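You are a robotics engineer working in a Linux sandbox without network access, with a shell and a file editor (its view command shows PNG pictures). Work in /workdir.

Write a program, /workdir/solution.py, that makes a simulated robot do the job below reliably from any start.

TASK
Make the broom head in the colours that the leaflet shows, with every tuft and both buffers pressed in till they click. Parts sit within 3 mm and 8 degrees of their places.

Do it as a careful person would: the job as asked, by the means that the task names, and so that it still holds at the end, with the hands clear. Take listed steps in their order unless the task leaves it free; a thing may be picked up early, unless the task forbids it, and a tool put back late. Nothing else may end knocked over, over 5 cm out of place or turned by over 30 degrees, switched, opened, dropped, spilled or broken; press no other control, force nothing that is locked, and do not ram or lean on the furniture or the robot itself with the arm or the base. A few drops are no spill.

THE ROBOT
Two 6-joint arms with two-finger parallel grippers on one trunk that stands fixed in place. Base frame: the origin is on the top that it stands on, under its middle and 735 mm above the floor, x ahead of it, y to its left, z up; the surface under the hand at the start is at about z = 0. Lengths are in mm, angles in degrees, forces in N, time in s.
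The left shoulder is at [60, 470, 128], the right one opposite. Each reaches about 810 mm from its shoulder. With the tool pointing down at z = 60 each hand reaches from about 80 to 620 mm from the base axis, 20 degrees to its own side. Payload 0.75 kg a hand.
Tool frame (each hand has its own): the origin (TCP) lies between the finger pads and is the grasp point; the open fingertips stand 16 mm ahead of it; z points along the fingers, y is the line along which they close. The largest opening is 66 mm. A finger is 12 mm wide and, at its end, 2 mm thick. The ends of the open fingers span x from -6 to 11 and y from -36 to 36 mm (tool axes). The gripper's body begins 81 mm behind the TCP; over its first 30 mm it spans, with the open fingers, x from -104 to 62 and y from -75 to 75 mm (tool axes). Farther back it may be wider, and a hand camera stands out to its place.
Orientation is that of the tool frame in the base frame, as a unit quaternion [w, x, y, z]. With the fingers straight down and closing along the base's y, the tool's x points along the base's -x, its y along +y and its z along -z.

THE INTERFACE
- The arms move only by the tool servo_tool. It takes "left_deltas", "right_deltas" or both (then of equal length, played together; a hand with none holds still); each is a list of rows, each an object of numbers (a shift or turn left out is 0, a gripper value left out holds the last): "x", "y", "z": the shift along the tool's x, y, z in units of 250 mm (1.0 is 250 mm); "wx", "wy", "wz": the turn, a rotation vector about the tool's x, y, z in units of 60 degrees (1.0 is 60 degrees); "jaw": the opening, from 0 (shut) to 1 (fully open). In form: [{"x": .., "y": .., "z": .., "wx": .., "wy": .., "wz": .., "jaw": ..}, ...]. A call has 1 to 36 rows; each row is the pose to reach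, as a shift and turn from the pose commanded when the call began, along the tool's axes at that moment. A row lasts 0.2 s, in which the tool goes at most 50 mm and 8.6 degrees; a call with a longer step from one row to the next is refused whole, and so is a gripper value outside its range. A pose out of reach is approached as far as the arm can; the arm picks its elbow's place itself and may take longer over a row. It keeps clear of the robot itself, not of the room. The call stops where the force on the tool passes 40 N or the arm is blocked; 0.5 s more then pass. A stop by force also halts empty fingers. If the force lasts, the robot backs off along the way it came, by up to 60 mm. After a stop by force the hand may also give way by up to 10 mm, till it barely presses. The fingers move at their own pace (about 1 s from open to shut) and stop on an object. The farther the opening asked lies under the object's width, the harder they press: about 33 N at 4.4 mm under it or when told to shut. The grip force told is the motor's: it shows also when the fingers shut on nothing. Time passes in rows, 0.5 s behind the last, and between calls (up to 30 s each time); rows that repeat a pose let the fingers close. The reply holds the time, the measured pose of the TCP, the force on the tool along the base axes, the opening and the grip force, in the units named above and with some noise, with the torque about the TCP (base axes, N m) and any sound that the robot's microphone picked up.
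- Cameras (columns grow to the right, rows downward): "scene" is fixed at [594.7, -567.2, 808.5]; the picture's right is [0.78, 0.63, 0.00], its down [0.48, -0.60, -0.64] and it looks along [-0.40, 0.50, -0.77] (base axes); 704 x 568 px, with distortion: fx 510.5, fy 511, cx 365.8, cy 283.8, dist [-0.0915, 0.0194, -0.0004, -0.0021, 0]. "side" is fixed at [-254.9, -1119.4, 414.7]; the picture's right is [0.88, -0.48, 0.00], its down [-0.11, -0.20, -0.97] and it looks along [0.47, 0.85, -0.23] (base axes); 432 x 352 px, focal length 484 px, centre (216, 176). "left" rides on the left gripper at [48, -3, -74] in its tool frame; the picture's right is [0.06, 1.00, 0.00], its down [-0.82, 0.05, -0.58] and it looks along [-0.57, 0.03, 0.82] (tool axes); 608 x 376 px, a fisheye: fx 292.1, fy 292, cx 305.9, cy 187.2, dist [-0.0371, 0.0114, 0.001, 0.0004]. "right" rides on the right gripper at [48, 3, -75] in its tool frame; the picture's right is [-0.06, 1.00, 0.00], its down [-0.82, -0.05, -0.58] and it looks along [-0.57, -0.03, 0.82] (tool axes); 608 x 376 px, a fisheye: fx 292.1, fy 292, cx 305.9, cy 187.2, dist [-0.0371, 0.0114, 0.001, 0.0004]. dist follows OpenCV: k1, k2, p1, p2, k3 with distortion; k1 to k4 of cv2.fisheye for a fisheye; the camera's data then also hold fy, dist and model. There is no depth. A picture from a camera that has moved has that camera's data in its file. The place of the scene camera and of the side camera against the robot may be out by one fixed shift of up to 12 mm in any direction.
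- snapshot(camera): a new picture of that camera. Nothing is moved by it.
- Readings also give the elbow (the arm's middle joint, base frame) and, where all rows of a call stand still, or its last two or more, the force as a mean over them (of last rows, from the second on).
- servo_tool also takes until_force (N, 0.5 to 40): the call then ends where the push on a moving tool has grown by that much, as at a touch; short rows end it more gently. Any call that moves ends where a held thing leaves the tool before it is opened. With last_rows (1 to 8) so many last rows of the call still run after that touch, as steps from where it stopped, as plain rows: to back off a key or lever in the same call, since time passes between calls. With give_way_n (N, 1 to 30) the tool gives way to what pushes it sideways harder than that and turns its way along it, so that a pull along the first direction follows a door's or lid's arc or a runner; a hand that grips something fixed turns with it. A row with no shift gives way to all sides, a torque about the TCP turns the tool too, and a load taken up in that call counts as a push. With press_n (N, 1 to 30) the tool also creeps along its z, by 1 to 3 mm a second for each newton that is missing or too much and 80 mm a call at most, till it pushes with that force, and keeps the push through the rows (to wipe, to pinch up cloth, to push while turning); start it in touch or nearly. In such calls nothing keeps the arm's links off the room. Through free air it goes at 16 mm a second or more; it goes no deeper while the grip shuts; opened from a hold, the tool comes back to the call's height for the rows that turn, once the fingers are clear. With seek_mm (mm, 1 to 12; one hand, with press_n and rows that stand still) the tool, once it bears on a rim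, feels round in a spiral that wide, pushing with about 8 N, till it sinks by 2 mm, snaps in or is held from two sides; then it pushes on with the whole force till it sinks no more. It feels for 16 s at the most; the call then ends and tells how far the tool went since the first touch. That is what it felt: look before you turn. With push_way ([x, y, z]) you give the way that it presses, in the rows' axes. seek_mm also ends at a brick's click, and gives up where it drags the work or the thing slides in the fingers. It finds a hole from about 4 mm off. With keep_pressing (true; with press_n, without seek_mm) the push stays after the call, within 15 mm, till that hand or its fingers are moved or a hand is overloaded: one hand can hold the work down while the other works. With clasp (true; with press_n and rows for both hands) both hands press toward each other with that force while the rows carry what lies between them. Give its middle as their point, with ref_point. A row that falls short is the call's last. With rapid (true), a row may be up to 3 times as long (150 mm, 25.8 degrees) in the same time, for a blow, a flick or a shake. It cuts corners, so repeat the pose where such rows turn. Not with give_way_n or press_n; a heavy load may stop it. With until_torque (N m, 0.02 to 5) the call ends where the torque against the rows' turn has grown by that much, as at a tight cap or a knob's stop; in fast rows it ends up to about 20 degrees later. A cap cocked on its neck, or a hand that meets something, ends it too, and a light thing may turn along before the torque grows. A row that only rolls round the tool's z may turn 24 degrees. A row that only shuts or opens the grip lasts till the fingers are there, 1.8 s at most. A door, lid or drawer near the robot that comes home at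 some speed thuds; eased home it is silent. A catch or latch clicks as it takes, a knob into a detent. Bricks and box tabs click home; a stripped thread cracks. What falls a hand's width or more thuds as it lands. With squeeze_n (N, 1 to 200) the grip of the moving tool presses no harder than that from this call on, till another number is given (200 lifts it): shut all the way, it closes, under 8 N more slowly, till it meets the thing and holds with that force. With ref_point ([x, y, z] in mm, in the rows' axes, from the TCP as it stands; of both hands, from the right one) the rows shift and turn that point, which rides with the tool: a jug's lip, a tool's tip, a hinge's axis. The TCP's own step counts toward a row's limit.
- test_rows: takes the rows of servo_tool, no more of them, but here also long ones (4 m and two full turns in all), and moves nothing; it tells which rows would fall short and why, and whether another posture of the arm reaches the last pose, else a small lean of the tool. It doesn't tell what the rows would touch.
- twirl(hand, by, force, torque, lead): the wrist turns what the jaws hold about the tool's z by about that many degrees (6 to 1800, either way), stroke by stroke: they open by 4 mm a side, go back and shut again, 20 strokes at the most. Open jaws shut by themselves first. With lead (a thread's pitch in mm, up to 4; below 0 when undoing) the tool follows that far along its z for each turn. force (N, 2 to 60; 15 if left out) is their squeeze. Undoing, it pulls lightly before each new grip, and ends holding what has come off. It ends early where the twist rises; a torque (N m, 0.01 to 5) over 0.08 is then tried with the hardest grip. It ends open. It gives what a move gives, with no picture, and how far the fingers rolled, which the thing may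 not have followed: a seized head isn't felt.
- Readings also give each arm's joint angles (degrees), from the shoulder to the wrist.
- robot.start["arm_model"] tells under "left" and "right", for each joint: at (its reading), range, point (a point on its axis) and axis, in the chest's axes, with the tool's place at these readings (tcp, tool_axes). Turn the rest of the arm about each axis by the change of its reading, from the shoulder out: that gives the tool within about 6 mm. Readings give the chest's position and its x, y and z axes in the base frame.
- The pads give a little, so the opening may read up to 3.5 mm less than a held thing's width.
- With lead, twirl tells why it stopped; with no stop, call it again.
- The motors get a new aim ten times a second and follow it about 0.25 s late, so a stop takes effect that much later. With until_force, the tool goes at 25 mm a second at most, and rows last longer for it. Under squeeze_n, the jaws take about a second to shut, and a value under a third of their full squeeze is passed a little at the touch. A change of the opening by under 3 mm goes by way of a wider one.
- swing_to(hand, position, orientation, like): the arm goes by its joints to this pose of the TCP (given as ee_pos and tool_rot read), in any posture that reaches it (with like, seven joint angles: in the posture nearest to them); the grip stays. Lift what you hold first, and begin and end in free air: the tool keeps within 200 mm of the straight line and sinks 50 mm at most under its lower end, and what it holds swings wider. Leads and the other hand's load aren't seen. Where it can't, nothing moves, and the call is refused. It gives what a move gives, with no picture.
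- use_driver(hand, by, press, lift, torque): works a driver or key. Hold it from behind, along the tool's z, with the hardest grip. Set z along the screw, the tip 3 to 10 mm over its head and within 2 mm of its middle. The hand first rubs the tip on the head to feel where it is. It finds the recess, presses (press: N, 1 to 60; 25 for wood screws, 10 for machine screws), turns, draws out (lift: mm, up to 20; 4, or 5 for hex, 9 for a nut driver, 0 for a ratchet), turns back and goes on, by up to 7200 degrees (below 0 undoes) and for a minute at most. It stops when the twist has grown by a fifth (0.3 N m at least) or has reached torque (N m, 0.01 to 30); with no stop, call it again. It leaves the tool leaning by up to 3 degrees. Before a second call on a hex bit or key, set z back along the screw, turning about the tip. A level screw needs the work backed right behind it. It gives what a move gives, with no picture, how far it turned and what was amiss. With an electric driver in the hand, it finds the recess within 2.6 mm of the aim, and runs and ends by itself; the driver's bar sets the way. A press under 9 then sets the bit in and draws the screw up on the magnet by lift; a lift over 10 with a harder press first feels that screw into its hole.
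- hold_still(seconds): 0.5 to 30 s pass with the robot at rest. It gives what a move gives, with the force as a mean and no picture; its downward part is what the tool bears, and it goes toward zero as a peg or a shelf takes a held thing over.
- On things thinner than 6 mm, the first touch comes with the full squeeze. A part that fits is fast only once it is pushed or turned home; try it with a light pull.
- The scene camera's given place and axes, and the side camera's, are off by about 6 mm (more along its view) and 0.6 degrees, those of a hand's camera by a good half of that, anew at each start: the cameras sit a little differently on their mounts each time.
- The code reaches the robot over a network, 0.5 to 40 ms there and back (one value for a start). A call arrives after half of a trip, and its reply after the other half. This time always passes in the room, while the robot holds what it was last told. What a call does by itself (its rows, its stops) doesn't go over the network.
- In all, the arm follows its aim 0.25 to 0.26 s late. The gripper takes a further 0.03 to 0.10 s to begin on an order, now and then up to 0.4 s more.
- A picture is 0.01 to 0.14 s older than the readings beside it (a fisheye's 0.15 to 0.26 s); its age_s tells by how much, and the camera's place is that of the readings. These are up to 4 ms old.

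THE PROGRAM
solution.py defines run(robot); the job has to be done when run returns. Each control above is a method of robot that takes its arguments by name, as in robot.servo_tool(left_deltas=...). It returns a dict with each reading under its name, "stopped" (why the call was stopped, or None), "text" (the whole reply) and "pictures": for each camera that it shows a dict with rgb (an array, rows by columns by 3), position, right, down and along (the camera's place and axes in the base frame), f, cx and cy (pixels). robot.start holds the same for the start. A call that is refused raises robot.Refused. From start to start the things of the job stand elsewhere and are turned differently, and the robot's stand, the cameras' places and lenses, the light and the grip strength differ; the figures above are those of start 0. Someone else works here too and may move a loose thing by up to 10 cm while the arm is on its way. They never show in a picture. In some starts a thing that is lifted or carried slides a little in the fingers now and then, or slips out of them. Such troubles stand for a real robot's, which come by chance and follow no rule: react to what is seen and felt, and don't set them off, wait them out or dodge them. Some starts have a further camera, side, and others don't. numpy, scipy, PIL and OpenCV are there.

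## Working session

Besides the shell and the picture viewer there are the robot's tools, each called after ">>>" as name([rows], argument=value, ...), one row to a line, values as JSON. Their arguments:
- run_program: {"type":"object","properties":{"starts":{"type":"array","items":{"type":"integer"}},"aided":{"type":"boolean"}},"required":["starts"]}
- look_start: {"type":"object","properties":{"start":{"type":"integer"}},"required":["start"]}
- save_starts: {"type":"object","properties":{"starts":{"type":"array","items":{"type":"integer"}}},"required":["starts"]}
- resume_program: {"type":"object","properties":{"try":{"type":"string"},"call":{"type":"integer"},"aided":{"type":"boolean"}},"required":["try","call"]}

Start 0 reads:
time_s: 0.0
left_ee_pos: [339.7, 96.3, 249.1]
left_tool_rot: [-0.007, 0.003, 1.0, 0.009]
left_contact_force: [0.4, -0.2, 0.0]
left_moment: [0.04, 0.04, -0.03]
left_finger_gap: 66.0
left_grasp_force: 0.2
left_joint angles: [53.2, 25.0, 0.0, 50.7, 0.0, 105.6, 52.8]
left_elbow: [167.9, 325.0, 375.0]
right_ee_pos: [317.4, -273.0, 290.3]
right_tool_rot: [-0.007, -0.002, 1.0, -0.006]
right_contact_force: [-0.4, -0.4, -0.5]
right_moment: [0.01, -0.02, 0.04]
right_finger_gap: 66.0
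right_grasp_force: 0.1
right_joint angles: [37.4, -5.0, 0.0, 83.9, 0.0, 102.2, 37.2]
right_elbow: [87.0, -449.9, 432.0]
chest position: [-0.0, 0.2, 128.0]
chest axes: [[1.0, 0.0004, 0.0], [-0.0004, 1.0, 0.0], [0.0, 0.0, 1.0]]
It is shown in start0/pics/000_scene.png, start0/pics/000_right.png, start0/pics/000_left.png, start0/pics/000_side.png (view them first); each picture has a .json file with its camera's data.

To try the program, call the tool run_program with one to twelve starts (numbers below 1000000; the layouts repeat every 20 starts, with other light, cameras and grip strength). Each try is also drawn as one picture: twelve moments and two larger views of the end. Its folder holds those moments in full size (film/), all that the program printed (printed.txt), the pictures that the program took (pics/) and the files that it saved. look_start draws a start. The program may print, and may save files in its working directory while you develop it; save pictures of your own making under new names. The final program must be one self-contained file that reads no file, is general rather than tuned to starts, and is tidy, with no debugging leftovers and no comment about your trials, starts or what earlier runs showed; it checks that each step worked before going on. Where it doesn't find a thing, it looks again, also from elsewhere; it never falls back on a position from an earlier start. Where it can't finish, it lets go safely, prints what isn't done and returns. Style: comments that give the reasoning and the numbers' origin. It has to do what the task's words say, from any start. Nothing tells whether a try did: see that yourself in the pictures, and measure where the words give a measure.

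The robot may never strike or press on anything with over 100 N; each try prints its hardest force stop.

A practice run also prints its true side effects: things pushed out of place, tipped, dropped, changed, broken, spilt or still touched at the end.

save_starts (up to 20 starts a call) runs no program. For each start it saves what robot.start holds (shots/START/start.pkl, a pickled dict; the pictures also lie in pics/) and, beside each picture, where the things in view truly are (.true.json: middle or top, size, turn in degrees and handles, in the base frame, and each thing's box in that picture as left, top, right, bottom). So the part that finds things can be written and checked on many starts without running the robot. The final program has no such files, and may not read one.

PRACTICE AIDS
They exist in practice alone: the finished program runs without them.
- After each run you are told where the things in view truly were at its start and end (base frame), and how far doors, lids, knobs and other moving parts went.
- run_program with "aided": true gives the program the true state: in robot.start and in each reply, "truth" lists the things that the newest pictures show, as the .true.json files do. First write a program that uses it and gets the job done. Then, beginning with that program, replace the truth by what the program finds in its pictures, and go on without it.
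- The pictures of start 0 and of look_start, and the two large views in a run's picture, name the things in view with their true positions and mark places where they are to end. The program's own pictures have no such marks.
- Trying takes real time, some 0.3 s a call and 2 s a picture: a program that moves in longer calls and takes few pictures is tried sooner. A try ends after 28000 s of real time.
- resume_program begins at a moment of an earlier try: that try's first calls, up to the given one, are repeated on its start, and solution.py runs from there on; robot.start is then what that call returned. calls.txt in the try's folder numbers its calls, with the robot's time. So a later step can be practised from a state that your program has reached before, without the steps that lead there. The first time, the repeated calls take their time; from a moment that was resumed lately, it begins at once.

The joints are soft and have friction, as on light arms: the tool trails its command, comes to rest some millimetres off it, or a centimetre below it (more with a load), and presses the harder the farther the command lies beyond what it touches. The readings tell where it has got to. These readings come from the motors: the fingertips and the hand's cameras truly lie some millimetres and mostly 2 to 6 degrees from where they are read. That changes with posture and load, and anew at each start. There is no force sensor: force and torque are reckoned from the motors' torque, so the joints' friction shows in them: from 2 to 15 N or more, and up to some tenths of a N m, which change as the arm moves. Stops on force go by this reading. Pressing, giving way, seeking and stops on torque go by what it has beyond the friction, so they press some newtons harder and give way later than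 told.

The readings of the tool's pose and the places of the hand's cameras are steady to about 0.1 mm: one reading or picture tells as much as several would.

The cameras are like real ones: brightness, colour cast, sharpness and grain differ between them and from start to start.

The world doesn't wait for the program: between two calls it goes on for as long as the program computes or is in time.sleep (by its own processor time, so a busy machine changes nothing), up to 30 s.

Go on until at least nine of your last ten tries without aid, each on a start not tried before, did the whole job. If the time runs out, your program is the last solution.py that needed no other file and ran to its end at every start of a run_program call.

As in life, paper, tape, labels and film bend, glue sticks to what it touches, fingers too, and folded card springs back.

```bash
cd /workdir; ls -laR . | head -50; cat start0/pics/*.json; nproc; python3 -V; pip list 2>/dev/null | head -50
```

```text
.:
total 16
drwxr-xr-x  4 agent agent 4096 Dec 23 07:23 .
drwxr-xr-x 22 root  root  4096 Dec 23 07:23 ..
drwxr-xr-x  2 agent agent 4096 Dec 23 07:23 pics
drwxr-xr-x  3 agent agent 4096 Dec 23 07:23 start0

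./pics:
total 8
drwxr-xr-x 2 agent agent 4096 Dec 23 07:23 .
drwxr-xr-x 4 agent agent 4096 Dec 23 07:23 ..

./start0:
total 12
drwxr-xr-x 3 agent agent 4096 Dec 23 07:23 .
drwxr-xr-x 4 agent agent 4096 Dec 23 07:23 ..
drwxr-xr-x 2 agent agent 4096 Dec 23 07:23 pics

./start0/pics:
total 1548
drwxr-xr-x 2 agent agent   4096 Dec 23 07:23 .
drwxr-xr-x 3 agent agent   4096 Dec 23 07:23 ..
-rw-r--r-- 1 agent agent    269 Jan  1  1970 000_left.json
-rw-r--r-- 1 agent agent 335723 Jan  1  1970 000_left.png
-rw-r--r-- 1 agent agent    272 Jan  1  1970 000_right.json
-rw-r--r-- 1 agent agent 344008 Jan  1  1970 000_right.png
-rw-r--r-- 1 agent agent    274 Jan  1  1970 000_scene.json
-rw-r--r-- 1 agent agent 639411 Jan  1  1970 000_scene.png
-rw-r--r-- 1 agent agent    198 Jan  1  1970 000_side.json
-rw-r--r-- 1 agent agent 235025 Jan  1  1970 000_side.png
{"position": [293.4, 92.5, 324.9], "right": [-0.0531, 0.9985, 0.0177], "down": [0.8241, 0.0338, 0.5655], "along": [0.5641, 0.0446, -0.8246], "f": 292.1, "cx": 305.9, "cy": 187.2, "fy": 292.0, "dist": [-0.0371, 0.0114, 0.001, 0.0004], "model": "fisheye", "age_s": 0.167}{"position": [269.5, -270.3, 365.4], "right": [0.0569, 0.9983, -0.0133], "down": [0.8242, -0.0395, 0.5649], "along": [0.5634, -0.043, -0.8251], "f": 292.1, "cx": 305.9, "cy": 187.2, "fy": 292.0, "dist": [-0.0371, 0.0114, 0.001, 0.0004], "model": "fisheye", "age_s": 0.223}{"position": [594.7, -567.2, 808.5], "right": [0.7767, 0.6298, 0.0], "down": [0.4841, -0.597, -0.6397], "along": [-0.4029, 0.4969, -0.7686], "f": 510.5, "cx": 365.8, "cy": 283.8, "fy": 511.0, "dist": [-0.0915, 0.0194, -0.0004, -0.0021, 0], "model": "radial", "age_s": 0.025}{"position": [-254.9, -1119.4, 414.7], "right": [0.8762, -0.4819, 0.0], "down": [-0.1088, -0.1978, -0.9742], "along": [0.4695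, 0.8536, -0.2257], "f": 483.6, "cx": 216.0, "cy": 176.0, "age_s": 0.043}2
Python 3.13.15
```

View /workdir/start0/pics/000_scene.png

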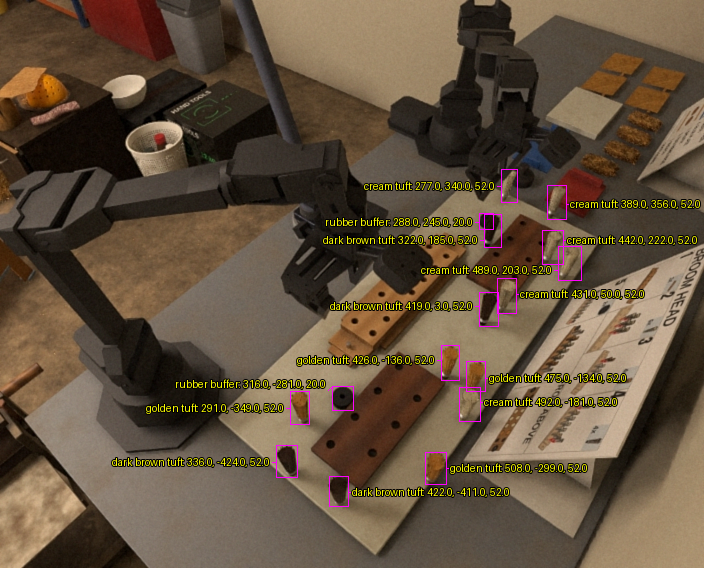

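View /workdir/start0/pics/000_right.png

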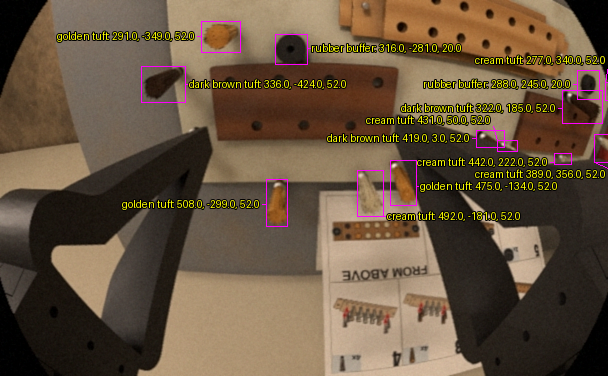

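View /workdir/start0/pics/000_left.png

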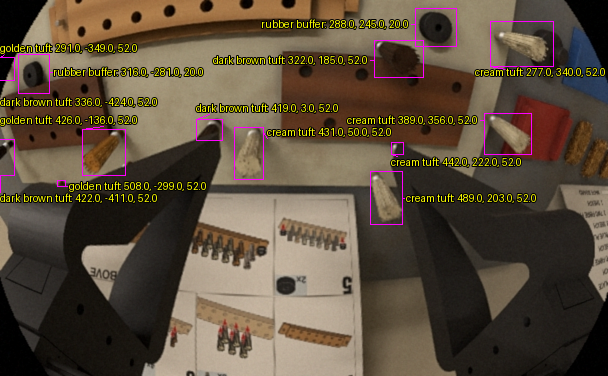

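View /workdir/start0/pics/000_side.png

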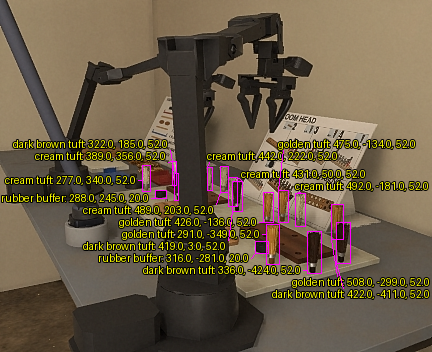

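>>> save_starts(starts=[0,1,2,3,4,5,6,7,8,9,10,11,12,13,14,15,16,17,18,19])

```text
shots/0: start.pkl, pics/000_scene.true.json, pics/000_right.true.json, pics/000_left.true.json, pics/000_side.true.json
shots/1: start.pkl, pics/000_scene.true.json, pics/000_right.true.json, pics/000_left.true.json, pics/000_side.true.json
shots/2: start.pkl, pics/000_scene.true.json, pics/000_right.true.json, pics/000_left.true.json, pics/000_side.true.json
shots/3: start.pkl, pics/000_scene.true.json, pics/000_right.true.json, pics/000_left.true.json, pics/000_side.true.json
shots/4: start.pkl, pics/000_scene.true.json, pics/000_right.true.json, pics/000_left.true.json, pics/000_side.true.json
shots/5: start.pkl, pics/000_scene.true.json, pics/000_right.true.json, pics/000_left.true.json, pics/000_side.true.json
shots/6: start.pkl, pics/000_scene.true.json, pics/000_right.true.json, pics/000_left.true.json, pics/000_side.true.json
shots/7: start.pkl, pics/000_scene.true.json, pics/000_right.true.json, pics/000_left.true.json, pics/000_side.true.json
shots/8: start.pkl, pics/000_scene.true.json, pics/000_right.true.json, pics/000_left.true.json, pics/000_side.true.json
shots/9: start.pkl, pics/000_scene.true.json, pics/000_right.true.json, pics/000_left.true.json, pics/000_side.true.json
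shots/10: start.pkl, pics/000_scene.true.json, pics/000_right.true.json, pics/000_left.true.json, pics/000_side.true.json
shots/11: start.pkl, pics/000_scene.true.json, pics/000_right.true.json, pics/000_left.true.json, pics/000_side.true.json
shots/12: start.pkl, pics/000_scene.true.json, pics/000_right.true.json, pics/000_left.true.json, pics/000_side.true.json
shots/13: start.pkl, pics/000_scene.true.json, pics/000_right.true.json, pics/000_left.true.json, pics/000_side.true.json
shots/14: start.pkl, pics/000_scene.true.json, pics/000_right.true.json, pics/000_left.true.json, pics/000_side.true.json
shots/15: start.pkl, pics/000_scene.true.json, pics/000_right.true.json, pics/000_left.true.json, pics/000_side.true.json
shots/16: start.pkl, pics/000_scene.true.json, pics/000_right.true.json, pics/000_left.true.json, pics/000_side.true.json
shots/17: start.pkl, pics/000_scene.true.json, pics/000_right.true.json, pics/000_left.true.json, pics/000_side.true.json
shots/18: start.pkl, pics/000_scene.true.json, pics/000_right.true.json, pics/000_left.true.json, pics/000_side.true.json
shots/19: start.pkl, pics/000_scene.true.json, pics/000_right.true.json, pics/000_left.true.json, pics/000_side.true.json
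```

```bash
cd /workdir; ls -R shots/0; cat shots/0/pics/000_scene.true.json; echo; python3 -c "
import pickle
d=pickle.load(open('shots/0/start.pkl','rb'))
for k,v in d.items():
    if k=='pictures':
        for c,p in v.items(): print(c,{a:(b.shape if hasattr(b,'shape') else b) for a,b in p.items()})
    else: print(k,repr(v))
"
```

```text
shots/0:
pics
start.pkl

shots/0/pics:
000_left.json
000_left.png
000_left.true.json
000_right.json
000_right.png
000_right.true.json
000_scene.json
000_scene.png
000_scene.true.json
000_side.json
000_side.png
000_side.true.json
{"time_s": 0.0, "things": [{"name": "cream tuft", "centre": [442.0, 222.0, 52.0], "size": [25.0, 25.0, 80.0], "yaw": -105.0, "tilt": 0, "foot_top_z": [12.0, 92.0], "box": [542, 230, 563, 264]}, {"name": "cream tuft", "centre": [431.0, 50.0, 52.0], "size": [25.0, 25.0, 80.0], "yaw": -146.0, "tilt": 0, "foot_top_z": [12.0, 92.0], "box": [497, 278, 516, 313]}, {"name": "cream tuft", "centre": [492.0, -181.0, 52.0], "size": [25.0, 25.0, 80.0], "yaw": 169.0, "tilt": 0, "foot_top_z": [12.0, 92.0], "box": [459, 387, 480, 421]}, {"name": "cream tuft", "centre": [389.0, 356.0, 52.0], "size": [25.0, 25.0, 80.0], "yaw": -37.0, "tilt": 0, "foot_top_z": [12.0, 92.0], "box": [547, 185, 566, 219]}, {"name": "cream tuft", "centre": [277.0, 340.0, 52.0], "size": [25.0, 25.0, 80.0], "yaw": -142.0, "tilt": 0, "foot_top_z": [12.0, 92.0], "box": [501, 169, 517, 202]}, {"name": "cream tuft", "centre": [489.0, 203.0, 52.0], "size": [25.0, 25.0, 80.0], "yaw": -110.0, "tilt": 0, "foot_top_z": [12.0, 92.0], "box": [558, 246, 581, 280]}, {"name": "golden tuft", "centre": [475.0, -134.0, 52.0], "size": [25.0, 25.0, 80.0], "yaw": 113.0, "tilt": 0, "foot_top_z": [12.0, 92.0], "box": [466, 361, 485, 391]}, {"name": "golden tuft", "centre":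 [426.0, -136.0, 52.0], "size": [25.0, 25.0, 80.0], "yaw": 140.0, "tilt": 0, "foot_top_z": [12.0, 92.0], "box": [441, 345, 459, 380]}, {"name": "golden tuft", "centre": [291.0, -349.0, 52.0], "size": [25.0, 25.0, 80.0], "yaw": -60.0, "tilt": 0, "foot_top_z": [12.0, 92.0], "box": [290, 391, 309, 424]}, {"name": "golden tuft", "centre": [508.0, -299.0, 52.0], "size": [25.0, 25.0, 80.0], "yaw": -86.0, "tilt": 0, "foot_top_z": [12.0, 92.0], "box": [425, 452, 446, 484]}, {"name": "dark brown tuft", "centre": [419.0, 3.0, 52.0], "size": [25.0, 25.0, 80.0], "yaw": 23.0, "tilt": 0, "foot_top_z": [12.0, 92.0], "box": [479, 292, 498, 326]}, {"name": "dark brown tuft", "centre": [422.0, -411.0, 52.0], "size": [25.0, 25.0, 80.0], "yaw": 90.0, "tilt": 0, "foot_top_z": [12.0, 92.0], "box": [329, 476, 348, 506]}, {"name": "dark brown tuft", "centre": [336.0, -424.0, 52.0], "size": [25.0, 25.0, 80.0], "yaw": -122.0, "tilt": 0, "foot_top_z": [12.0, 92.0], "box": [276, 445, 297, 477]}, {"name": "dark brown tuft", "centre": [322.0, 185.0, 52.0], "size": [25.0, 25.0, 80.0], "yaw": -77.0, "tilt": 0, "foot_top_z": [12.0, 92.0], "box": [484, 214, 501, 247]}, {"name": "rubber buffer", "centre": [288.0, 245.0, 20.0], "size": [36.0, 34.0, 16.0], "yaw": -88.0, "tilt": 0, "foot_top_z": [12.0, 28.0], "box": [479, 213, 493, 229]}, {"name": "rubber buffer", "centre": [316.0, -281.0, 20.0], "size": [36.0, 34.0, 16.0], "yaw": 147.0, "tilt": 0, "foot_top_z": [12.0, 28.0], "box": [332, 386, 353, 410]}]}
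stopped None
text 'time_s: 0.0\nleft_ee_pos: [339.7, 96.3, 249.1]\nleft_tool_rot: [-0.007, 0.003, 1.0, 0.009]\nleft_contact_force: [0.4, -0.2, 0.0]\nleft_moment: [0.04, 0.04, -0.03]\nleft_finger_gap: 66.0\nleft_grasp_force: 0.2\nleft_joint angles: [53.2, 25.0, 0.0, 50.7, 0.0, 105.6, 52.8]\nleft_elbow: [167.9, 325.0, 375.0]\nright_ee_pos: [317.4, -273.0, 290.3]\nright_tool_rot: [-0.007, -0.002, 1.0, -0.006]\nright_contact_force: [-0.4, -0.4, -0.5]\nright_moment: [0.01, -0.02, 0.04]\nright_finger_gap: 66.0\nright_grasp_force: 0.1\nright_joint angles: [37.4, -5.0, 0.0, 83.9, 0.0, 102.2, 37.2]\nright_elbow: [87.0, -449.9, 432.0]\nchest position: [-0.0, 0.2, 128.0]\nchest axes: [[1.0, 0.0004, 0.0], [-0.0004, 1.0, 0.0], [0.0, 0.0, 1.0]]'
time_s 0.0
left_ee_pos [339.7, 96.3, 249.1]
left_tool_rot [-0.007, 0.003, 1.0, 0.009]
left_contact_force [0.4, -0.2, 0.0]
left_moment [0.04, 0.04, -0.03]
left_finger_gap 66.0
left_grasp_force 0.2
left_joint angles [53.2, 25.0, 0.0, 50.7, 0.0, 105.6, 52.8]
left_elbow [167.9, 325.0, 375.0]
right_ee_pos [317.4, -273.0, 290.3]
right_tool_rot [-0.007, -0.002, 1.0, -0.006]
right_contact_force [-0.4, -0.4, -0.5]
right_moment [0.01, -0.02, 0.04]
right_finger_gap 66.0
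right_grasp_force 0.1
right_joint angles [37.4, -5.0, 0.0, 83.9, 0.0, 102.2, 37.2]
right_elbow [87.0, -449.9, 432.0]
chest position [-0.0, 0.2, 128.0]
chest axes [[1.0, 0.0004, 0.0], [-0.0004, 1.0, 0.0], [0.0, 0.0, 1.0]]
scene {'position': (3,), 'right': (3,), 'down': (3,), 'along': (3,), 'f': 510.5, 'cx': 365.8, 'cy': 283.8, 'fy': 511.0, 'dist': (5,), 'model': 'radial', 'age_s': 0.025, 'rgb': (568, 704, 3)}
right {'position': (3,), 'right': (3,), 'down': (3,), 'along': (3,), 'f': 292.1, 'cx': 305.9, 'cy': 187.2, 'fy': 292.0, 'dist': (4,), 'model': 'fisheye', 'age_s': 0.223, 'rgb': (376, 608, 3)}
left {'position': (3,), 'right': (3,), 'down': (3,), 'along': (3,), 'f': 292.1, 'cx': 305.9, 'cy': 187.2, 'fy': 292.0, 'dist': (4,), 'model': 'fisheye', 'age_s': 0.167, 'rgb': (376, 608, 3)}
side {'position': (3,), 'right': (3,), 'down': (3,), 'along': (3,), 'f': 483.6, 'cx': 216.0, 'cy': 176.0, 'age_s': 0.043, 'rgb': (352, 432, 3)}
arm_model {'left': {'at': [53.18, 25.0, 0.0, 50.68, 0.03, 105.6, 52.78], 'range': [[-175.0, 175.0], [-104.0, 70.0], [0.0, 0.0], [2.0, 178.0], [-175.0, 175.0], [-105.0, 126.0], [-175.0, 175.0]], 'point': [[60.0, 470.0, -48.0], [60.0, 470.0, 0.0], [60.0, 470.0, 0.0], [168.3, 325.3, 246.8], [284.5, 170.2, 296.2], [342.6, 92.6, 321.0], [341.1, 94.5, 216.2]], 'axis': [[0.0, 0.0, -1.0], [0.8005, 0.5994, 0.0], [0.0, 0.0, 0.0], [0.8005, 0.5994, 0.0], [-0.5807, 0.7756, -0.2473], [0.8006, 0.5993, -0.0005], [0.0138, -0.0176, 0.9998]], 'slides': [False, False, False, False, False, False, False], 'tcp': [339.9, 96.1, 121.3], 'tool_axes': [[-0.9999, 0.0061, 0.0131], [0.0063, 0.9998, 0.0175], [-0.013, 0.0176, -0.9998]]}, 'right': {'at': [37.44, -5.0, 0.0, 83.87, -0.03, 102.2, 37.22], 'range': [[-175.0, 175.0], [-104.0, 70.0], [0.0, 0.0], [2.0, 178.0], [-175.0, 175.0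], [-105.0, 126.0], [-175.0, 175.0]], 'point': [[60.0, -470.0, -48.0], [60.0, -470.0, 0.0], [60.0, -470.0, 0.0], [86.3, -449.8, 304.1], [242.1, -330.5, 342.7], [320.1, -270.9, 362.0], [318.5, -272.1, 257.3]], 'axis': [[0.0, 0.0, 1.0], [-0.6079, 0.794, 0.0], [0.0, 0.0, 0.0], [-0.6079, 0.794, 0.0], [0.779, 0.5965, 0.1931], [-0.6079, 0.794, -0.0005], [-0.0145, -0.0117, -0.9998]], 'slides': [False, False, False, False, False, False, False], 'tcp': [317.2, -273.2, 162.3], 'tool_axes': [[-0.9999, -0.003, 0.0137], [-0.0031, 0.9999, -0.0117], [-0.0137, -0.0117, -0.9998]]}}
```

View /workdir/shots/0/pics/000_scene.png

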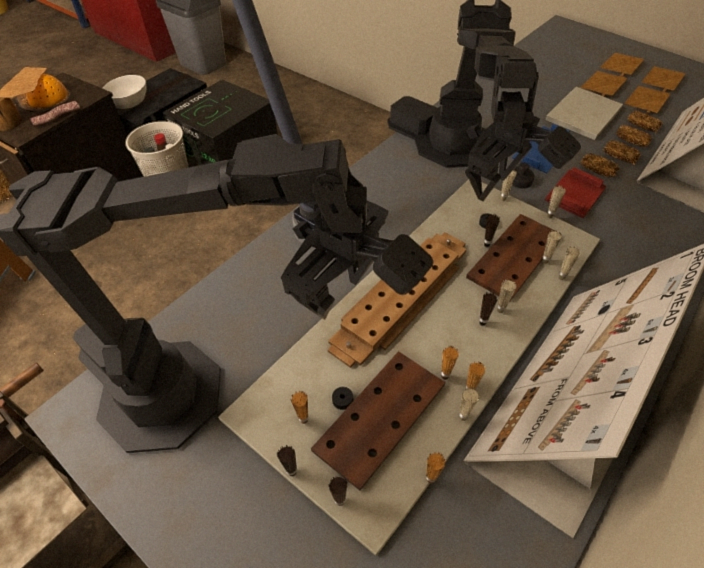

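```bash
cd /workdir; mkdir -p v; cat > mont.py <<'E'
import sys, cv2, numpy as np
def mont(files, cols, out, scale=1.0, labels=None):
    ims=[cv2.imread(f) if isinstance(f,str) else f for f in files]
    ims=[cv2.resize(i,None,fx=scale,fy=scale,interpolation=cv2.INTER_CUBIC if scale>1 else cv2.INTER_AREA) for i in ims]
    h=max(i.shape[0] for i in ims); w=max(i.shape[1] for i in ims)
    rows=(len(ims)+cols-1)//cols
    M=np.zeros((rows*h,cols*w,3),np.uint8)
    for k,i in enumerate(ims):
        i=i.copy()
        if labels: cv2.putText(i,str(labels[k]),(4,16),0,0.55,(0,255,255),2)
        M[k//cols*h:k//cols*h+i.shape[0],k%cols*w:k%cols*w+i.shape[1]]=i
    cv2.imwrite(out,M)
if __name__=='__main__':
    mont(sys.argv[4:],int(sys.argv[2]),sys.argv[1],float(sys.argv[3]),[f.split('/')[-1][:-4] for f in sys.argv[4:]])
E
python3 -c "
from mont import mont
mont([f'shots/{i}/pics/000_scene.png' for i in range(1,7)],3,'v/a.png',0.95,list(range(1,7)))
mont([f'shots/{i}/pics/000_{c}.png' for i in range(0,4) for c in ('right','left')],2,'v/b.png',1.2)
"
python3 - <<'E'
import json,collections
for s in range(20):
    T={}
    for c in ('scene','left','right','side'):
        for t in json.load(open(f'/workdir/shots/{s}/pics/000_{c}.true.json'))['things']:
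            T[(t['name'],tuple(t['centre']))]=t
    print(s,dict(collections.Counter(k[0] for k in T)), {(t['name'][-4:],tuple(t['size']),t['tilt'],tuple(t['foot_top_z'])) for t in T.values()})
E
```

```text
0 {'cream tuft': 6, 'golden tuft': 4, 'dark brown tuft': 4, 'rubber buffer': 2} {('ffer', (36.0, 34.0, 16.0), 0, (12.0, 28.0)), ('tuft', (25.0, 25.0, 80.0), 0, (12.0, 92.0))}
1 {'cream tuft': 6, 'golden tuft': 4, 'dark brown tuft': 4, 'rubber buffer': 2} {('tuft', (25.0, 25.0, 80.0), 1, (12.0, 92.0)), ('tuft', (25.0, 25.0, 80.0), 0, (12.0, 92.0)), ('ffer', (36.0, 34.0, 16.0), 0, (12.0, 28.0)), ('tuft', (25.0, 25.0, 80.0), 0, (0.0, 80.0))}
2 {'cream tuft': 6, 'golden tuft': 4, 'dark brown tuft': 4, 'rubber buffer': 2} {('ffer', (36.0, 34.0, 16.0), 0, (12.0, 28.0)), ('tuft', (25.0, 25.0, 80.0), 0, (12.0, 92.0)), ('tuft', (25.0, 25.0, 80.0), 86, (-8.0, 28.0)), ('tuft', (25.0, 25.0, 80.0), 58, (-10.0, 61.0))}
3 {'cream tuft': 6, 'golden tuft': 4, 'dark brown tuft': 4, 'rubber buffer': 2} {('ffer', (36.0, 34.0, 16.0), 0, (12.0, 28.0)), ('tuft', (25.0, 25.0, 80.0), 0, (12.0, 92.0)), ('tuft', (25.0, 25.0, 80.0), 86, (-8.0, 28.0))}
4 {'cream tuft': 6, 'golden tuft': 4, 'dark brown tuft': 4, 'rubber buffer': 2} {('ffer', (36.0, 34.0, 16.0), 0, (12.0, 28.0)), ('tuft', (25.0, 25.0, 80.0), 0, (12.0, 92.0))}
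5 {'cream tuft': 6, 'golden tuft': 4, 'dark brown tuft': 4, 'rubber buffer': 2} {('ffer', (36.0, 34.0, 16.0), 0, (12.0, 28.0)), ('tuft', (25.0, 25.0, 80.0), 0, (12.0, 92.0)), ('tuft', (25.0, 25.0, 80.0), 0, (0.0, 80.0))}
6 {'cream tuft': 6, 'golden tuft': 4, 'dark brown tuft': 4, 'rubber buffer': 2} {('ffer', (36.0, 34.0, 16.0), 0, (12.0, 28.0)), ('tuft', (25.0, 25.0, 80.0), 0, (12.0, 92.0))}
7 {'cream tuft': 6, 'golden tuft': 4, 'dark brown tuft': 4, 'rubber buffer': 2} {('ffer', (36.0, 34.0, 16.0), 0, (12.0, 28.0)), ('tuft', (25.0, 25.0, 80.0), 0, (12.0, 92.0))}
8 {'cream tuft': 6, 'golden tuft': 4, 'dark brown tuft': 4, 'rubber buffer': 2} {('ffer', (36.0, 34.0, 16.0), 0, (12.0, 28.0)), ('tuft', (25.0, 25.0, 80.0), 0, (12.0, 92.0)), ('tuft', (25.0, 25.0, 80.0), 86, (-8.0, 28.0)), ('tuft', (25.0, 25.0, 80.0), 0, (0.0, 80.0))}
9 {'cream tuft': 6, 'golden tuft': 4, 'dark brown tuft': 4, 'rubber buffer': 2} {('ffer', (36.0, 34.0, 16.0), 0, (12.0, 28.0)), ('tuft', (25.0, 25.0, 80.0), 0, (12.0, 92.0)), ('tuft', (25.0, 25.0, 80.0), 1, (12.0, 92.0))}
10 {'cream tuft': 6, 'golden tuft': 4, 'dark brown tuft': 4, 'rubber buffer': 2} {('ffer', (36.0, 34.0, 16.0), 0, (12.0, 28.0)), ('tuft', (25.0, 25.0, 80.0), 0, (12.0, 92.0))}
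11 {'cream tuft': 6, 'golden tuft': 4, 'dark brown tuft': 4, 'rubber buffer': 2} {('tuft', (25.0, 25.0, 80.0), 86, (-11.0, 30.0)), ('ffer', (36.0, 34.0, 16.0), 0, (12.0, 28.0)), ('tuft', (25.0, 25.0, 80.0), 0, (12.0, 92.0))}
12 {'cream tuft': 6, 'golden tuft': 4, 'dark brown tuft': 4, 'rubber buffer': 2} {('ffer', (36.0, 34.0, 16.0), 0, (12.0, 28.0)), ('tuft', (25.0, 25.0, 80.0), 0, (12.0, 92.0))}
13 {'cream tuft': 6, 'golden tuft': 4, 'dark brown tuft': 4, 'rubber buffer': 2} {('ffer', (36.0, 34.0, 16.0), 0, (12.0, 28.0)), ('tuft', (25.0, 25.0, 80.0), 0, (12.0, 92.0))}
14 {'cream tuft': 6, 'golden tuft': 4, 'dark brown tuft': 4, 'rubber buffer': 2} {('ffer', (36.0, 34.0, 16.0), 0, (12.0, 28.0)), ('tuft', (25.0, 25.0, 80.0), 0, (12.0, 92.0)), ('tuft', (25.0, 25.0, 80.0), 0, (0.0, 80.0))}
15 {'cream tuft': 6, 'golden tuft': 4, 'dark brown tuft': 4, 'rubber buffer': 2} {('ffer', (36.0, 34.0, 16.0), 0, (12.0, 28.0)), ('tuft', (25.0, 25.0, 80.0), 0, (12.0, 92.0))}
16 {'cream tuft': 6, 'golden tuft': 4, 'dark brown tuft': 4, 'rubber buffer': 2} {('ffer', (36.0, 34.0, 16.0), 0, (12.0, 28.0)), ('tuft', (25.0, 25.0, 80.0), 0, (12.0, 92.0)), ('tuft', (25.0, 25.0, 80.0), 86, (-8.0, 28.0))}
17 {'cream tuft': 6, 'golden tuft': 4, 'dark brown tuft': 4, 'rubber buffer': 2} {('tuft', (25.0, 25.0, 80.0), 64, (-5.0, 60.0)), ('ffer', (36.0, 34.0, 16.0), 0, (12.0, 28.0)), ('tuft', (25.0, 25.0, 80.0), 0, (12.0, 92.0))}
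18 {'cream tuft': 6, 'golden tuft': 4, 'dark brown tuft': 4, 'rubber buffer': 2} {('ffer', (36.0, 34.0, 16.0), 0, (12.0, 28.0)), ('tuft', (25.0, 25.0, 80.0), 0, (12.0, 92.0))}
19 {'cream tuft': 6, 'golden tuft': 4, 'dark brown tuft': 4, 'rubber buffer': 2} {('ffer', (36.0, 34.0, 16.0), 0, (12.0, 28.0)), ('tuft', (25.0, 25.0, 80.0), 0, (12.0, 92.0))}
```

View /workdir/v/a.png

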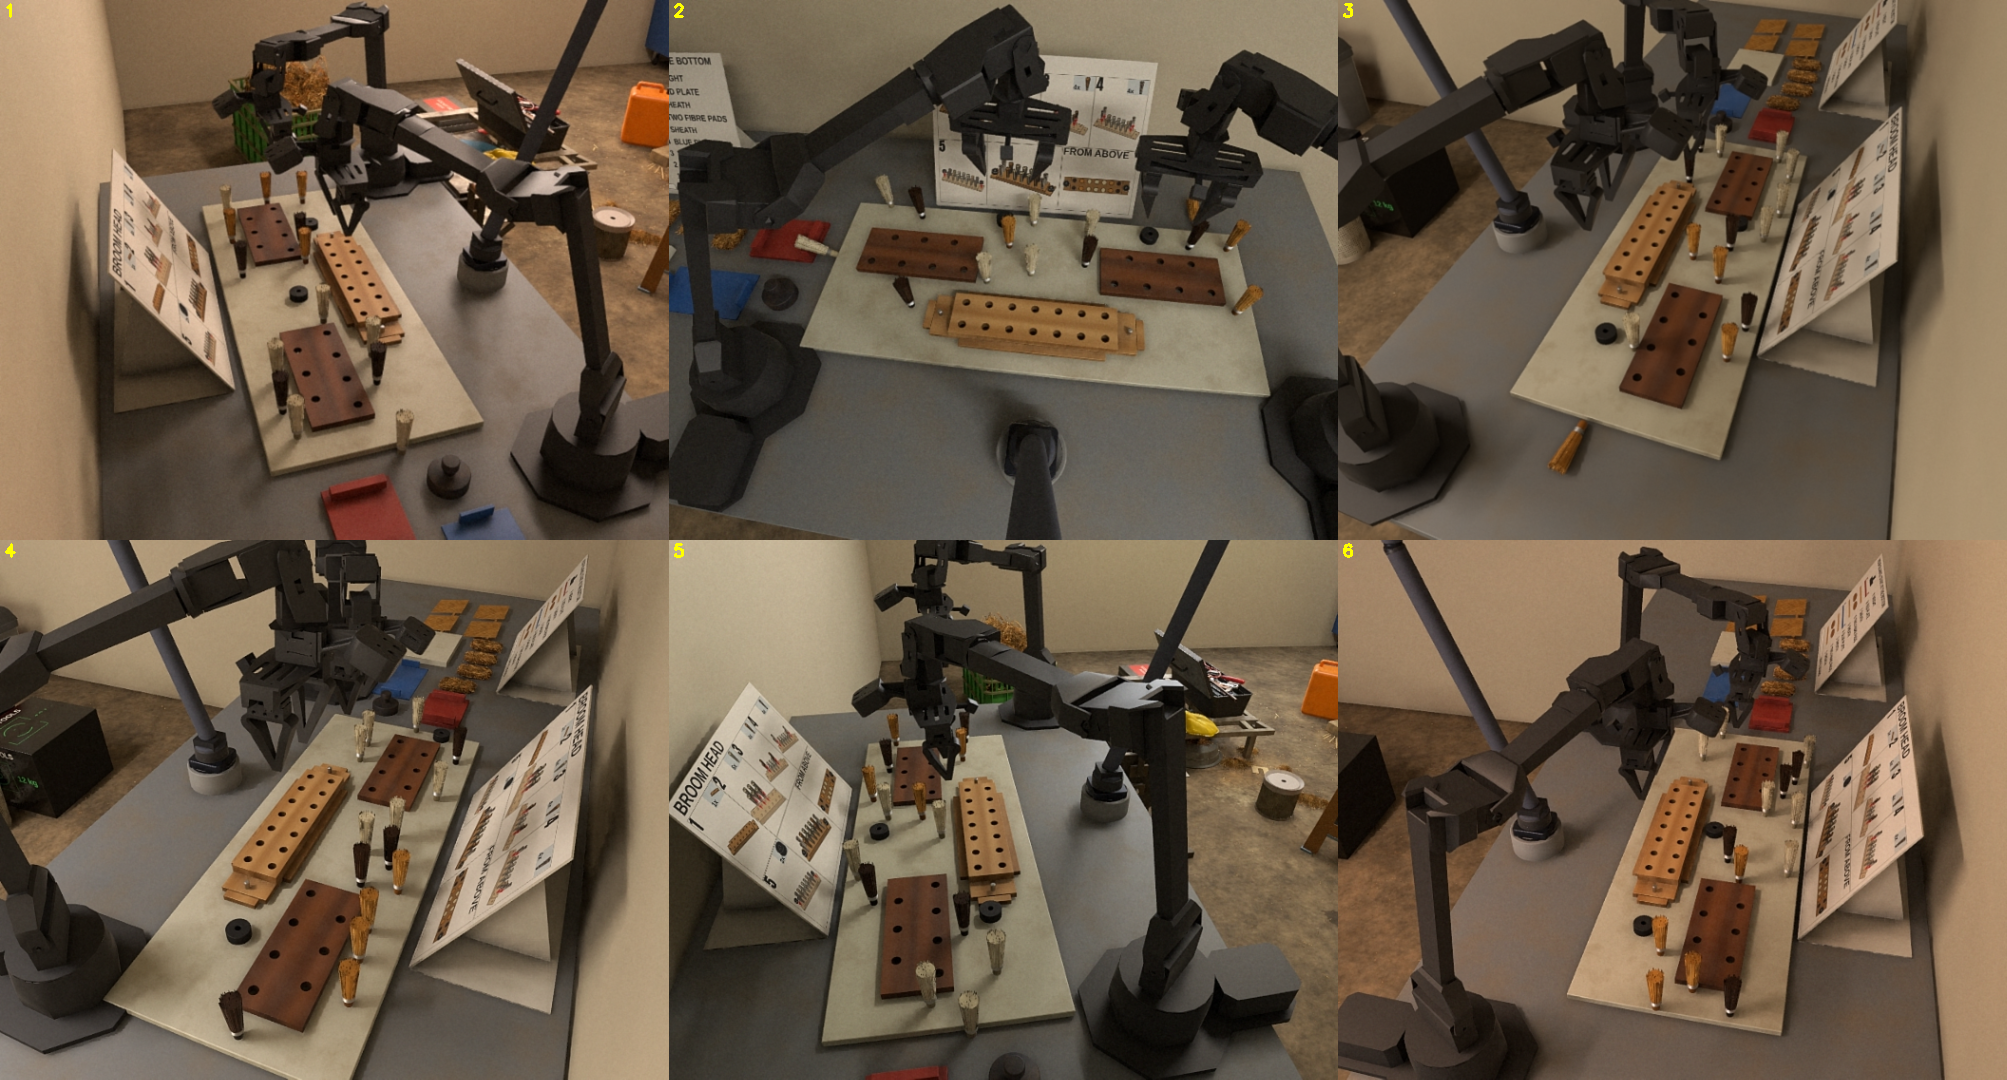

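View /workdir/v/b.png

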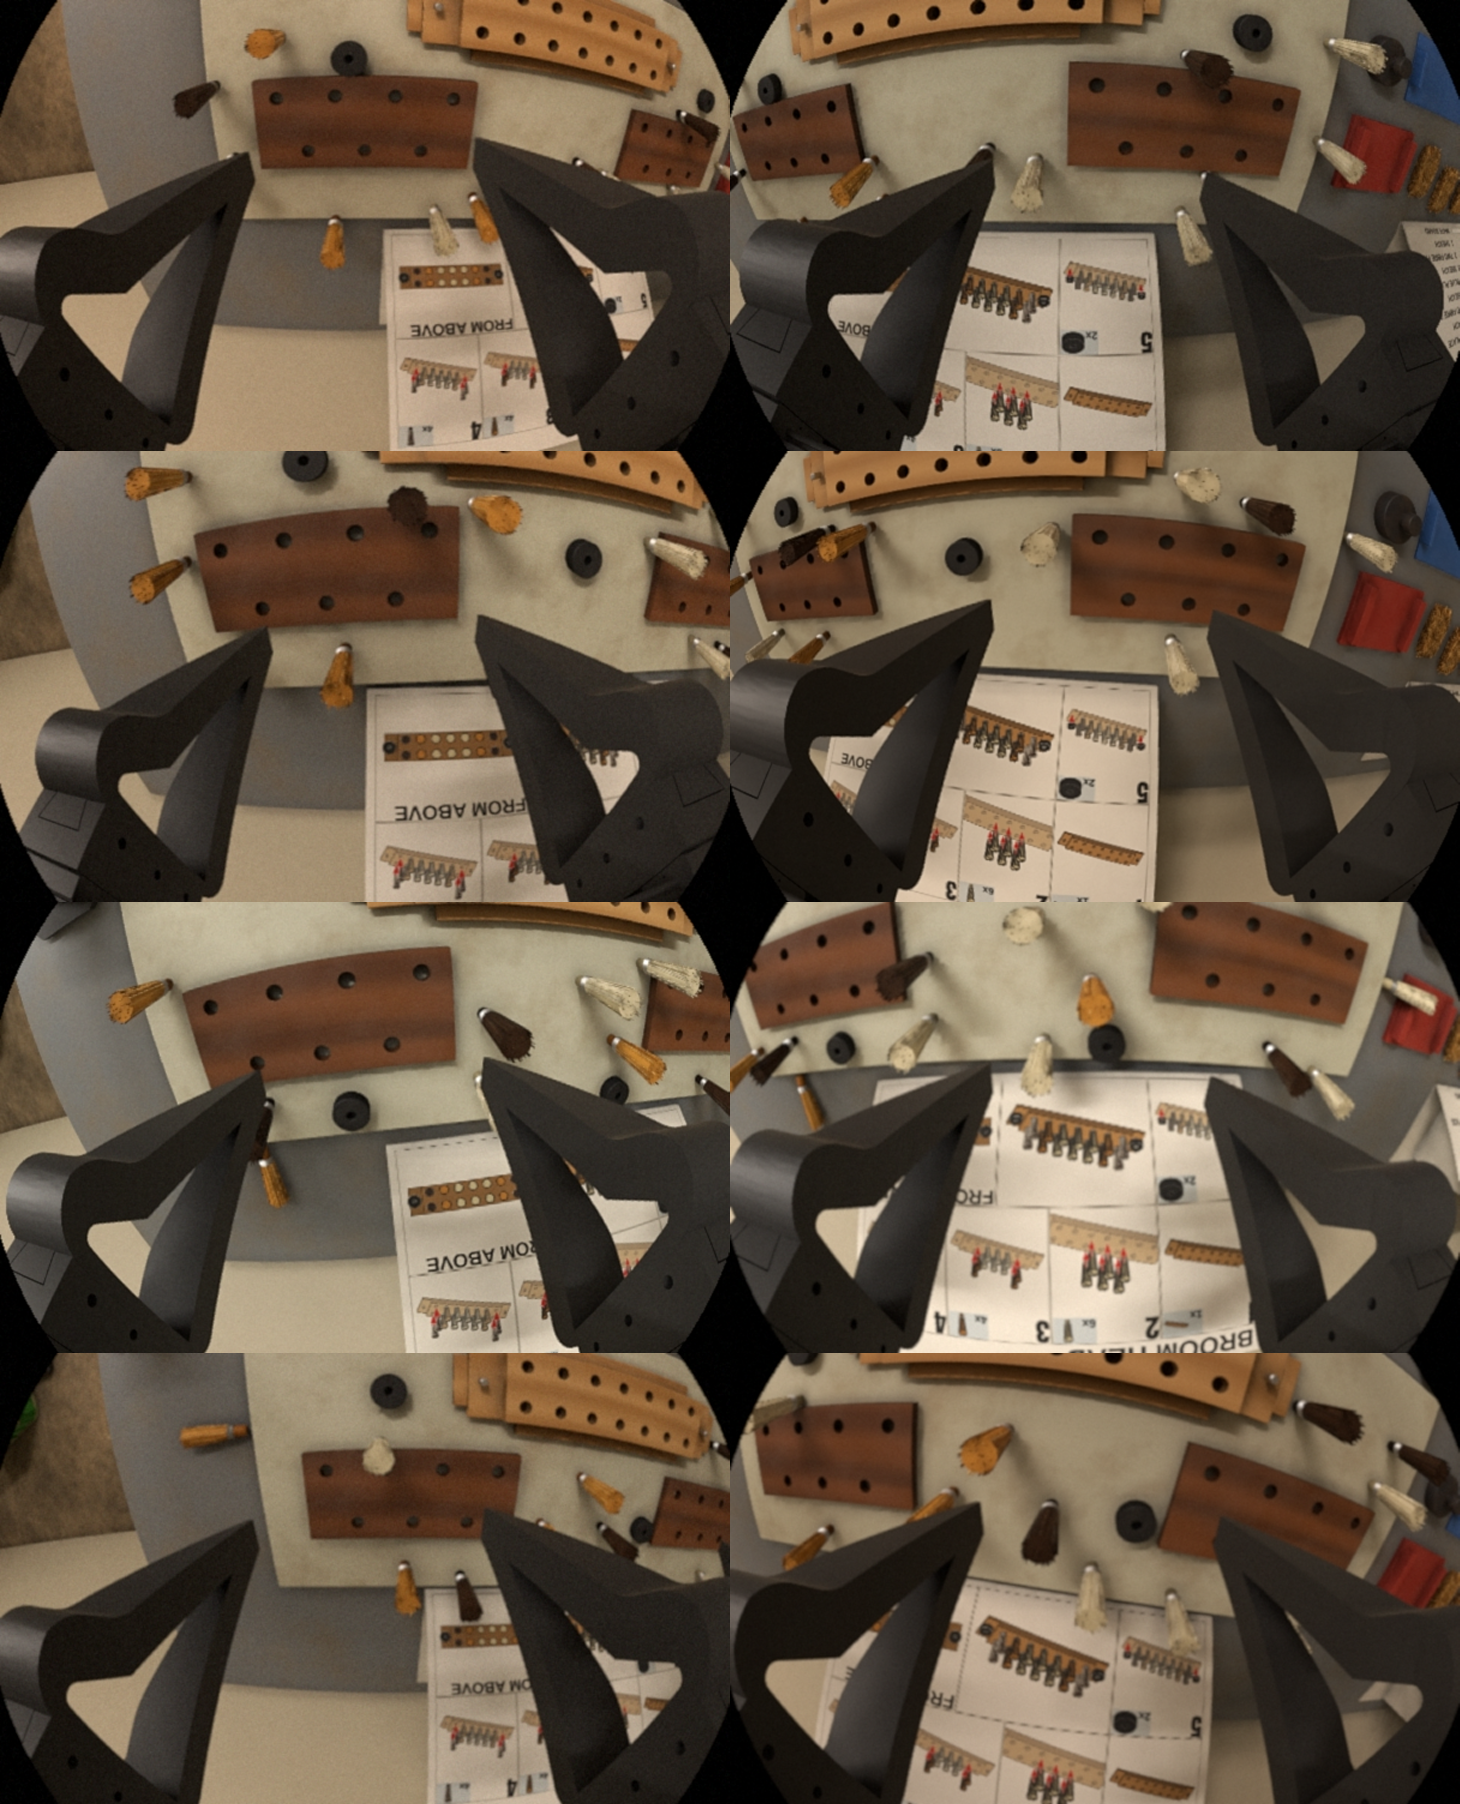

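```bash
cd /workdir; python3 -c "
from mont import mont
mont([f'shots/{i}/pics/000_scene.png' for i in range(7,13)],3,'v/a.png',0.9,list(range(7,13)))
mont([f'shots/{i}/pics/000_scene.png' for i in range(13,20)],4,'v/b.png',0.7,list(range(13,20)))
"
python3 - <<'E'
import json,collections,pickle,numpy as np
for s in range(20):
    d=pickle.load(open(f'/workdir/shots/{s}/start.pkl','rb'))
    T={}
    for c in ('scene','left','right','side'):
        for t in json.load(open(f'/workdir/shots/{s}/pics/000_{c}.true.json'))['things']:
            T[(t['name'],tuple(t['centre']))]=t
    P=np.array([t['centre'] for t in T.values()])
    D=np.linalg.norm(P[:,None,:2]-P[None,:,:2],axis=2)+np.eye(len(P))*999
    print(s,list(d['pictures']),d['pictures']['scene']['position'],d['left_ee_pos'],d['right_ee_pos'],'x',P[:,0].min(),P[:,0].max(),'y',P[:,1].min(),P[:,1].max(),'mind',np.sort(D.min(1))[[0,2,4]].round())
    for t in T.values():
        if t['tilt']>0 or t['foot_top_z'][0]!=12: print('     ',t)
E
```

```text
0 ['scene', 'right', 'left', 'side'] [ 594.7 -567.2  808.5] [339.7, 96.3, 249.1] [317.4, -273.0, 290.3] x 277.0 508.0 y -424.0 356.0 mind [49. 49. 50.]
1 ['scene', 'right', 'left', 'side'] [595.7 995.1 796.1] [335.4, 112.3, 255.0] [359.5, -212.1, 226.9] x 279.0 468.0 y -399.0 376.0 mind [56. 61. 66.]
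      {'name': 'cream tuft', 'centre': [315.0, 376.0, 40.0], 'size': [25.0, 25.0, 80.0], 'yaw': 141.0, 'tilt': 0, 'foot_top_z': [0.0, 80.0], 'box': [74, 170, 84, 199]}
      {'name': 'dark brown tuft', 'centre': [327.0, -196.0, 52.0], 'size': [25.0, 25.0, 80.0], 'yaw': 62.0, 'tilt': 1, 'foot_top_z': [12.0, 92.0], 'box': [263, 215, 277, 258]}
2 ['scene', 'right', 'left', 'side'] [-80.9   8.7 640. ] [343.0, 82.5, 248.2] [309.7, -169.6, 226.9] x 225.0 506.0 y -357.0 452.0 mind [59. 62. 64.]
      {'name': 'cream tuft', 'centre': [321.0, 452.0, 25.0], 'size': [25.0, 25.0, 80.0], 'yaw': 166.0, 'tilt': 58, 'foot_top_z': [-10.0, 61.0], 'box': [217, 99, 225, 121]}
      {'name': 'golden tuft', 'centre': [506.0, -305.0, 10.0], 'size': [25.0, 25.0, 80.0], 'yaw': -104.0, 'tilt': 86, 'foot_top_z': [-8.0, 28.0], 'box': [297, 308, 353, 326]}
3 ['scene', 'right', 'left', 'side'] [ 562.2 -669.   712.6] [335.5, 109.1, 225.6] [297.4, -191.3, 297.0] x 259.0 489.0 y -382.0 414.0 mind [50. 55. 64.]
      {'name': 'golden tuft', 'centre': [302.0, -382.0, 10.0], 'size': [25.0, 25.0, 80.0], 'yaw': -2.0, 'tilt': 86, 'foot_top_z': [-8.0, 28.0], 'box': [257, 126, 270, 142]}
4 ['scene', 'right', 'left', 'side'] [ 562.3 -753.3  651.2] [286.1, 27.9, 224.6] [314.5, -275.6, 320.0] x 238.0 428.0 y -463.0 304.0 mind [51. 52. 54.]
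5 ['scene', 'right', 'left', 'side'] [330.  853.1 648.3] [323.4, 140.8, 226.0] [309.7, -170.4, 286.3] x 268.0 487.0 y -314.0 472.0 mind [50. 55. 67.]
      {'name': 'cream tuft', 'centre': [316.0, 472.0, 40.0], 'size': [25.0, 25.0, 80.0], 'yaw': 95.0, 'tilt': 0, 'foot_top_z': [0.0, 80.0], 'box': [103, 223, 112, 251]}
6 ['scene', 'right', 'left', 'side'] [ 475.2 -930.   895.2] [362.2, 207.3, 226.1] [261.5, -122.8, 284.3] x 260.0 501.0 y -331.0 440.0 mind [57. 59. 62.]
7 ['scene', 'right', 'left', 'side'] [465.7 966.9 947. ] [316.3, 157.6, 226.8] [316.7, -153.8, 226.3] x 262.0 494.0 y -374.0 395.0 mind [50. 54. 58.]
8 ['scene', 'right', 'left', 'side'] [-218.1 -407.5  805. ] [338.3, 101.5, 225.0] [327.5, -129.2, 226.3] x 207.0 506.0 y -342.0 391.0 mind [52. 54. 55.]
      {'name': 'cream tuft', 'centre': [299.0, -342.0, 40.0], 'size': [25.0, 25.0, 80.0], 'yaw': -75.0, 'tilt': 0, 'foot_top_z': [0.0, 80.0], 'box': [237, 123, 245, 146]}
      {'name': 'dark brown tuft', 'centre': [506.0, 344.0, 10.0], 'size': [25.0, 25.0, 80.0], 'yaw': -91.0, 'tilt': 86, 'foot_top_z': [-8.0, 28.0], 'box': [23, 249, 70, 270]}
9 ['scene', 'right', 'left', 'side'] [-81.6   0.8 638.8] [356.2, 219.0, 226.6] [345.5, -63.8, 224.6] x 223.0 452.0 y -289.0 395.0 mind [49. 54. 58.]
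      {'name': 'golden tuft', 'centre': [276.0, -153.0, 52.0], 'size': [25.0, 25.0, 80.0], 'yaw': 132.0, 'tilt': 1, 'foot_top_z': [12.0, 92.0], 'box': [228, 146, 238, 179]}
10 ['scene', 'right', 'left', 'side'] [ 509.9  850.1 1031.1] [287.6, 3.0, 224.6] [318.8, -344.4, 333.5] x 259.0 495.0 y -409.0 351.0 mind [54. 73. 73.]
11 ['scene', 'right', 'left', 'side'] [ 468.2 -669.9  860.3] [336.0, 108.7, 225.8] [313.9, -161.9, 226.8] x 283.0 484.0 y -481.0 362.0 mind [52. 56. 61.]
      {'name': 'cream tuft', 'centre': [343.0, -481.0, 10.0], 'size': [25.0, 25.0, 80.0], 'yaw': 177.0, 'tilt': 86, 'foot_top_z': [-11.0, 30.0], 'box': [302, 263, 334, 287]}
12 ['scene', 'right', 'left', 'side'] [-478.7  807.1 1363.1] [344.5, 75.4, 225.1] [386.7, -284.1, 227.0] x 263.0 490.0 y -430.0 341.0 mind [44. 47. 55.]
13 ['scene', 'right', 'left', 'side'] [558.2 682.1 692.7] [284.4, 47.6, 268.9] [296.5, -192.8, 273.5] x 242.0 440.0 y -363.0 402.0 mind [51. 54. 59.]
14 ['scene', 'right', 'left', 'side'] [ -11.6 -491.   846.5] [312.6, 165.5, 255.7] [326.2, -132.9, 226.2] x 276.0 463.0 y -322.0 476.0 mind [60. 61. 64.]
      {'name': 'cream tuft', 'centre': [344.0, 476.0, 40.0], 'size': [25.0, 25.0, 80.0], 'yaw': 80.0, 'tilt': 0, 'foot_top_z': [0.0, 80.0], 'box': [153, 293, 172, 341]}
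15 ['scene', 'right', 'left', 'side'] [-566.2 1140.6 1347.9] [386.7, 627.7, 215.8] [348.0, -338.6, 228.2] x 224.0 433.0 y -346.0 409.0 mind [62. 63. 68.]
16 ['scene', 'right', 'left', 'side'] [ 487.6 1320.7 1138.3] [321.1, 146.8, 226.6] [320.8, -147.6, 263.8] x 243.0 437.0 y -431.0 398.0 mind [48. 67. 70.]
      {'name': 'dark brown tuft', 'centre': [320.0, -431.0, 10.0], 'size': [25.0, 25.0, 80.0], 'yaw': 168.0, 'tilt': 86, 'foot_top_z': [-8.0, 28.0], 'box': [354, 277, 390, 300]}
17 ['scene', 'right', 'left', 'side'] [-181.5 -401.8  841.7] [341.3, 88.5, 225.5] [361.7, -207.1, 226.7] x 250.0 441.0 y -297.0 402.0 mind [47. 55. 66.]
      {'name': 'cream tuft', 'centre': [369.0, 402.0, 27.0], 'size': [25.0, 25.0, 80.0], 'yaw': -168.0, 'tilt': 64, 'foot_top_z': [-5.0, 60.0], 'box': [93, 264, 118, 277]}
18 ['scene', 'right', 'left', 'side'] [-163.8 -602.5 1177.7] [338.6, 98.0, 225.5] [365.6, -200.8, 226.3] x 208.0 436.0 y -394.0 341.0 mind [48. 63. 65.]
19 ['scene', 'right', 'left', 'side'] [-406.8 -796.8 1430.3] [360.1, 212.3, 226.9] [345.7, -64.3, 224.9] x 241.0 455.0 y -304.0 456.0 mind [53. 60. 62.]
```

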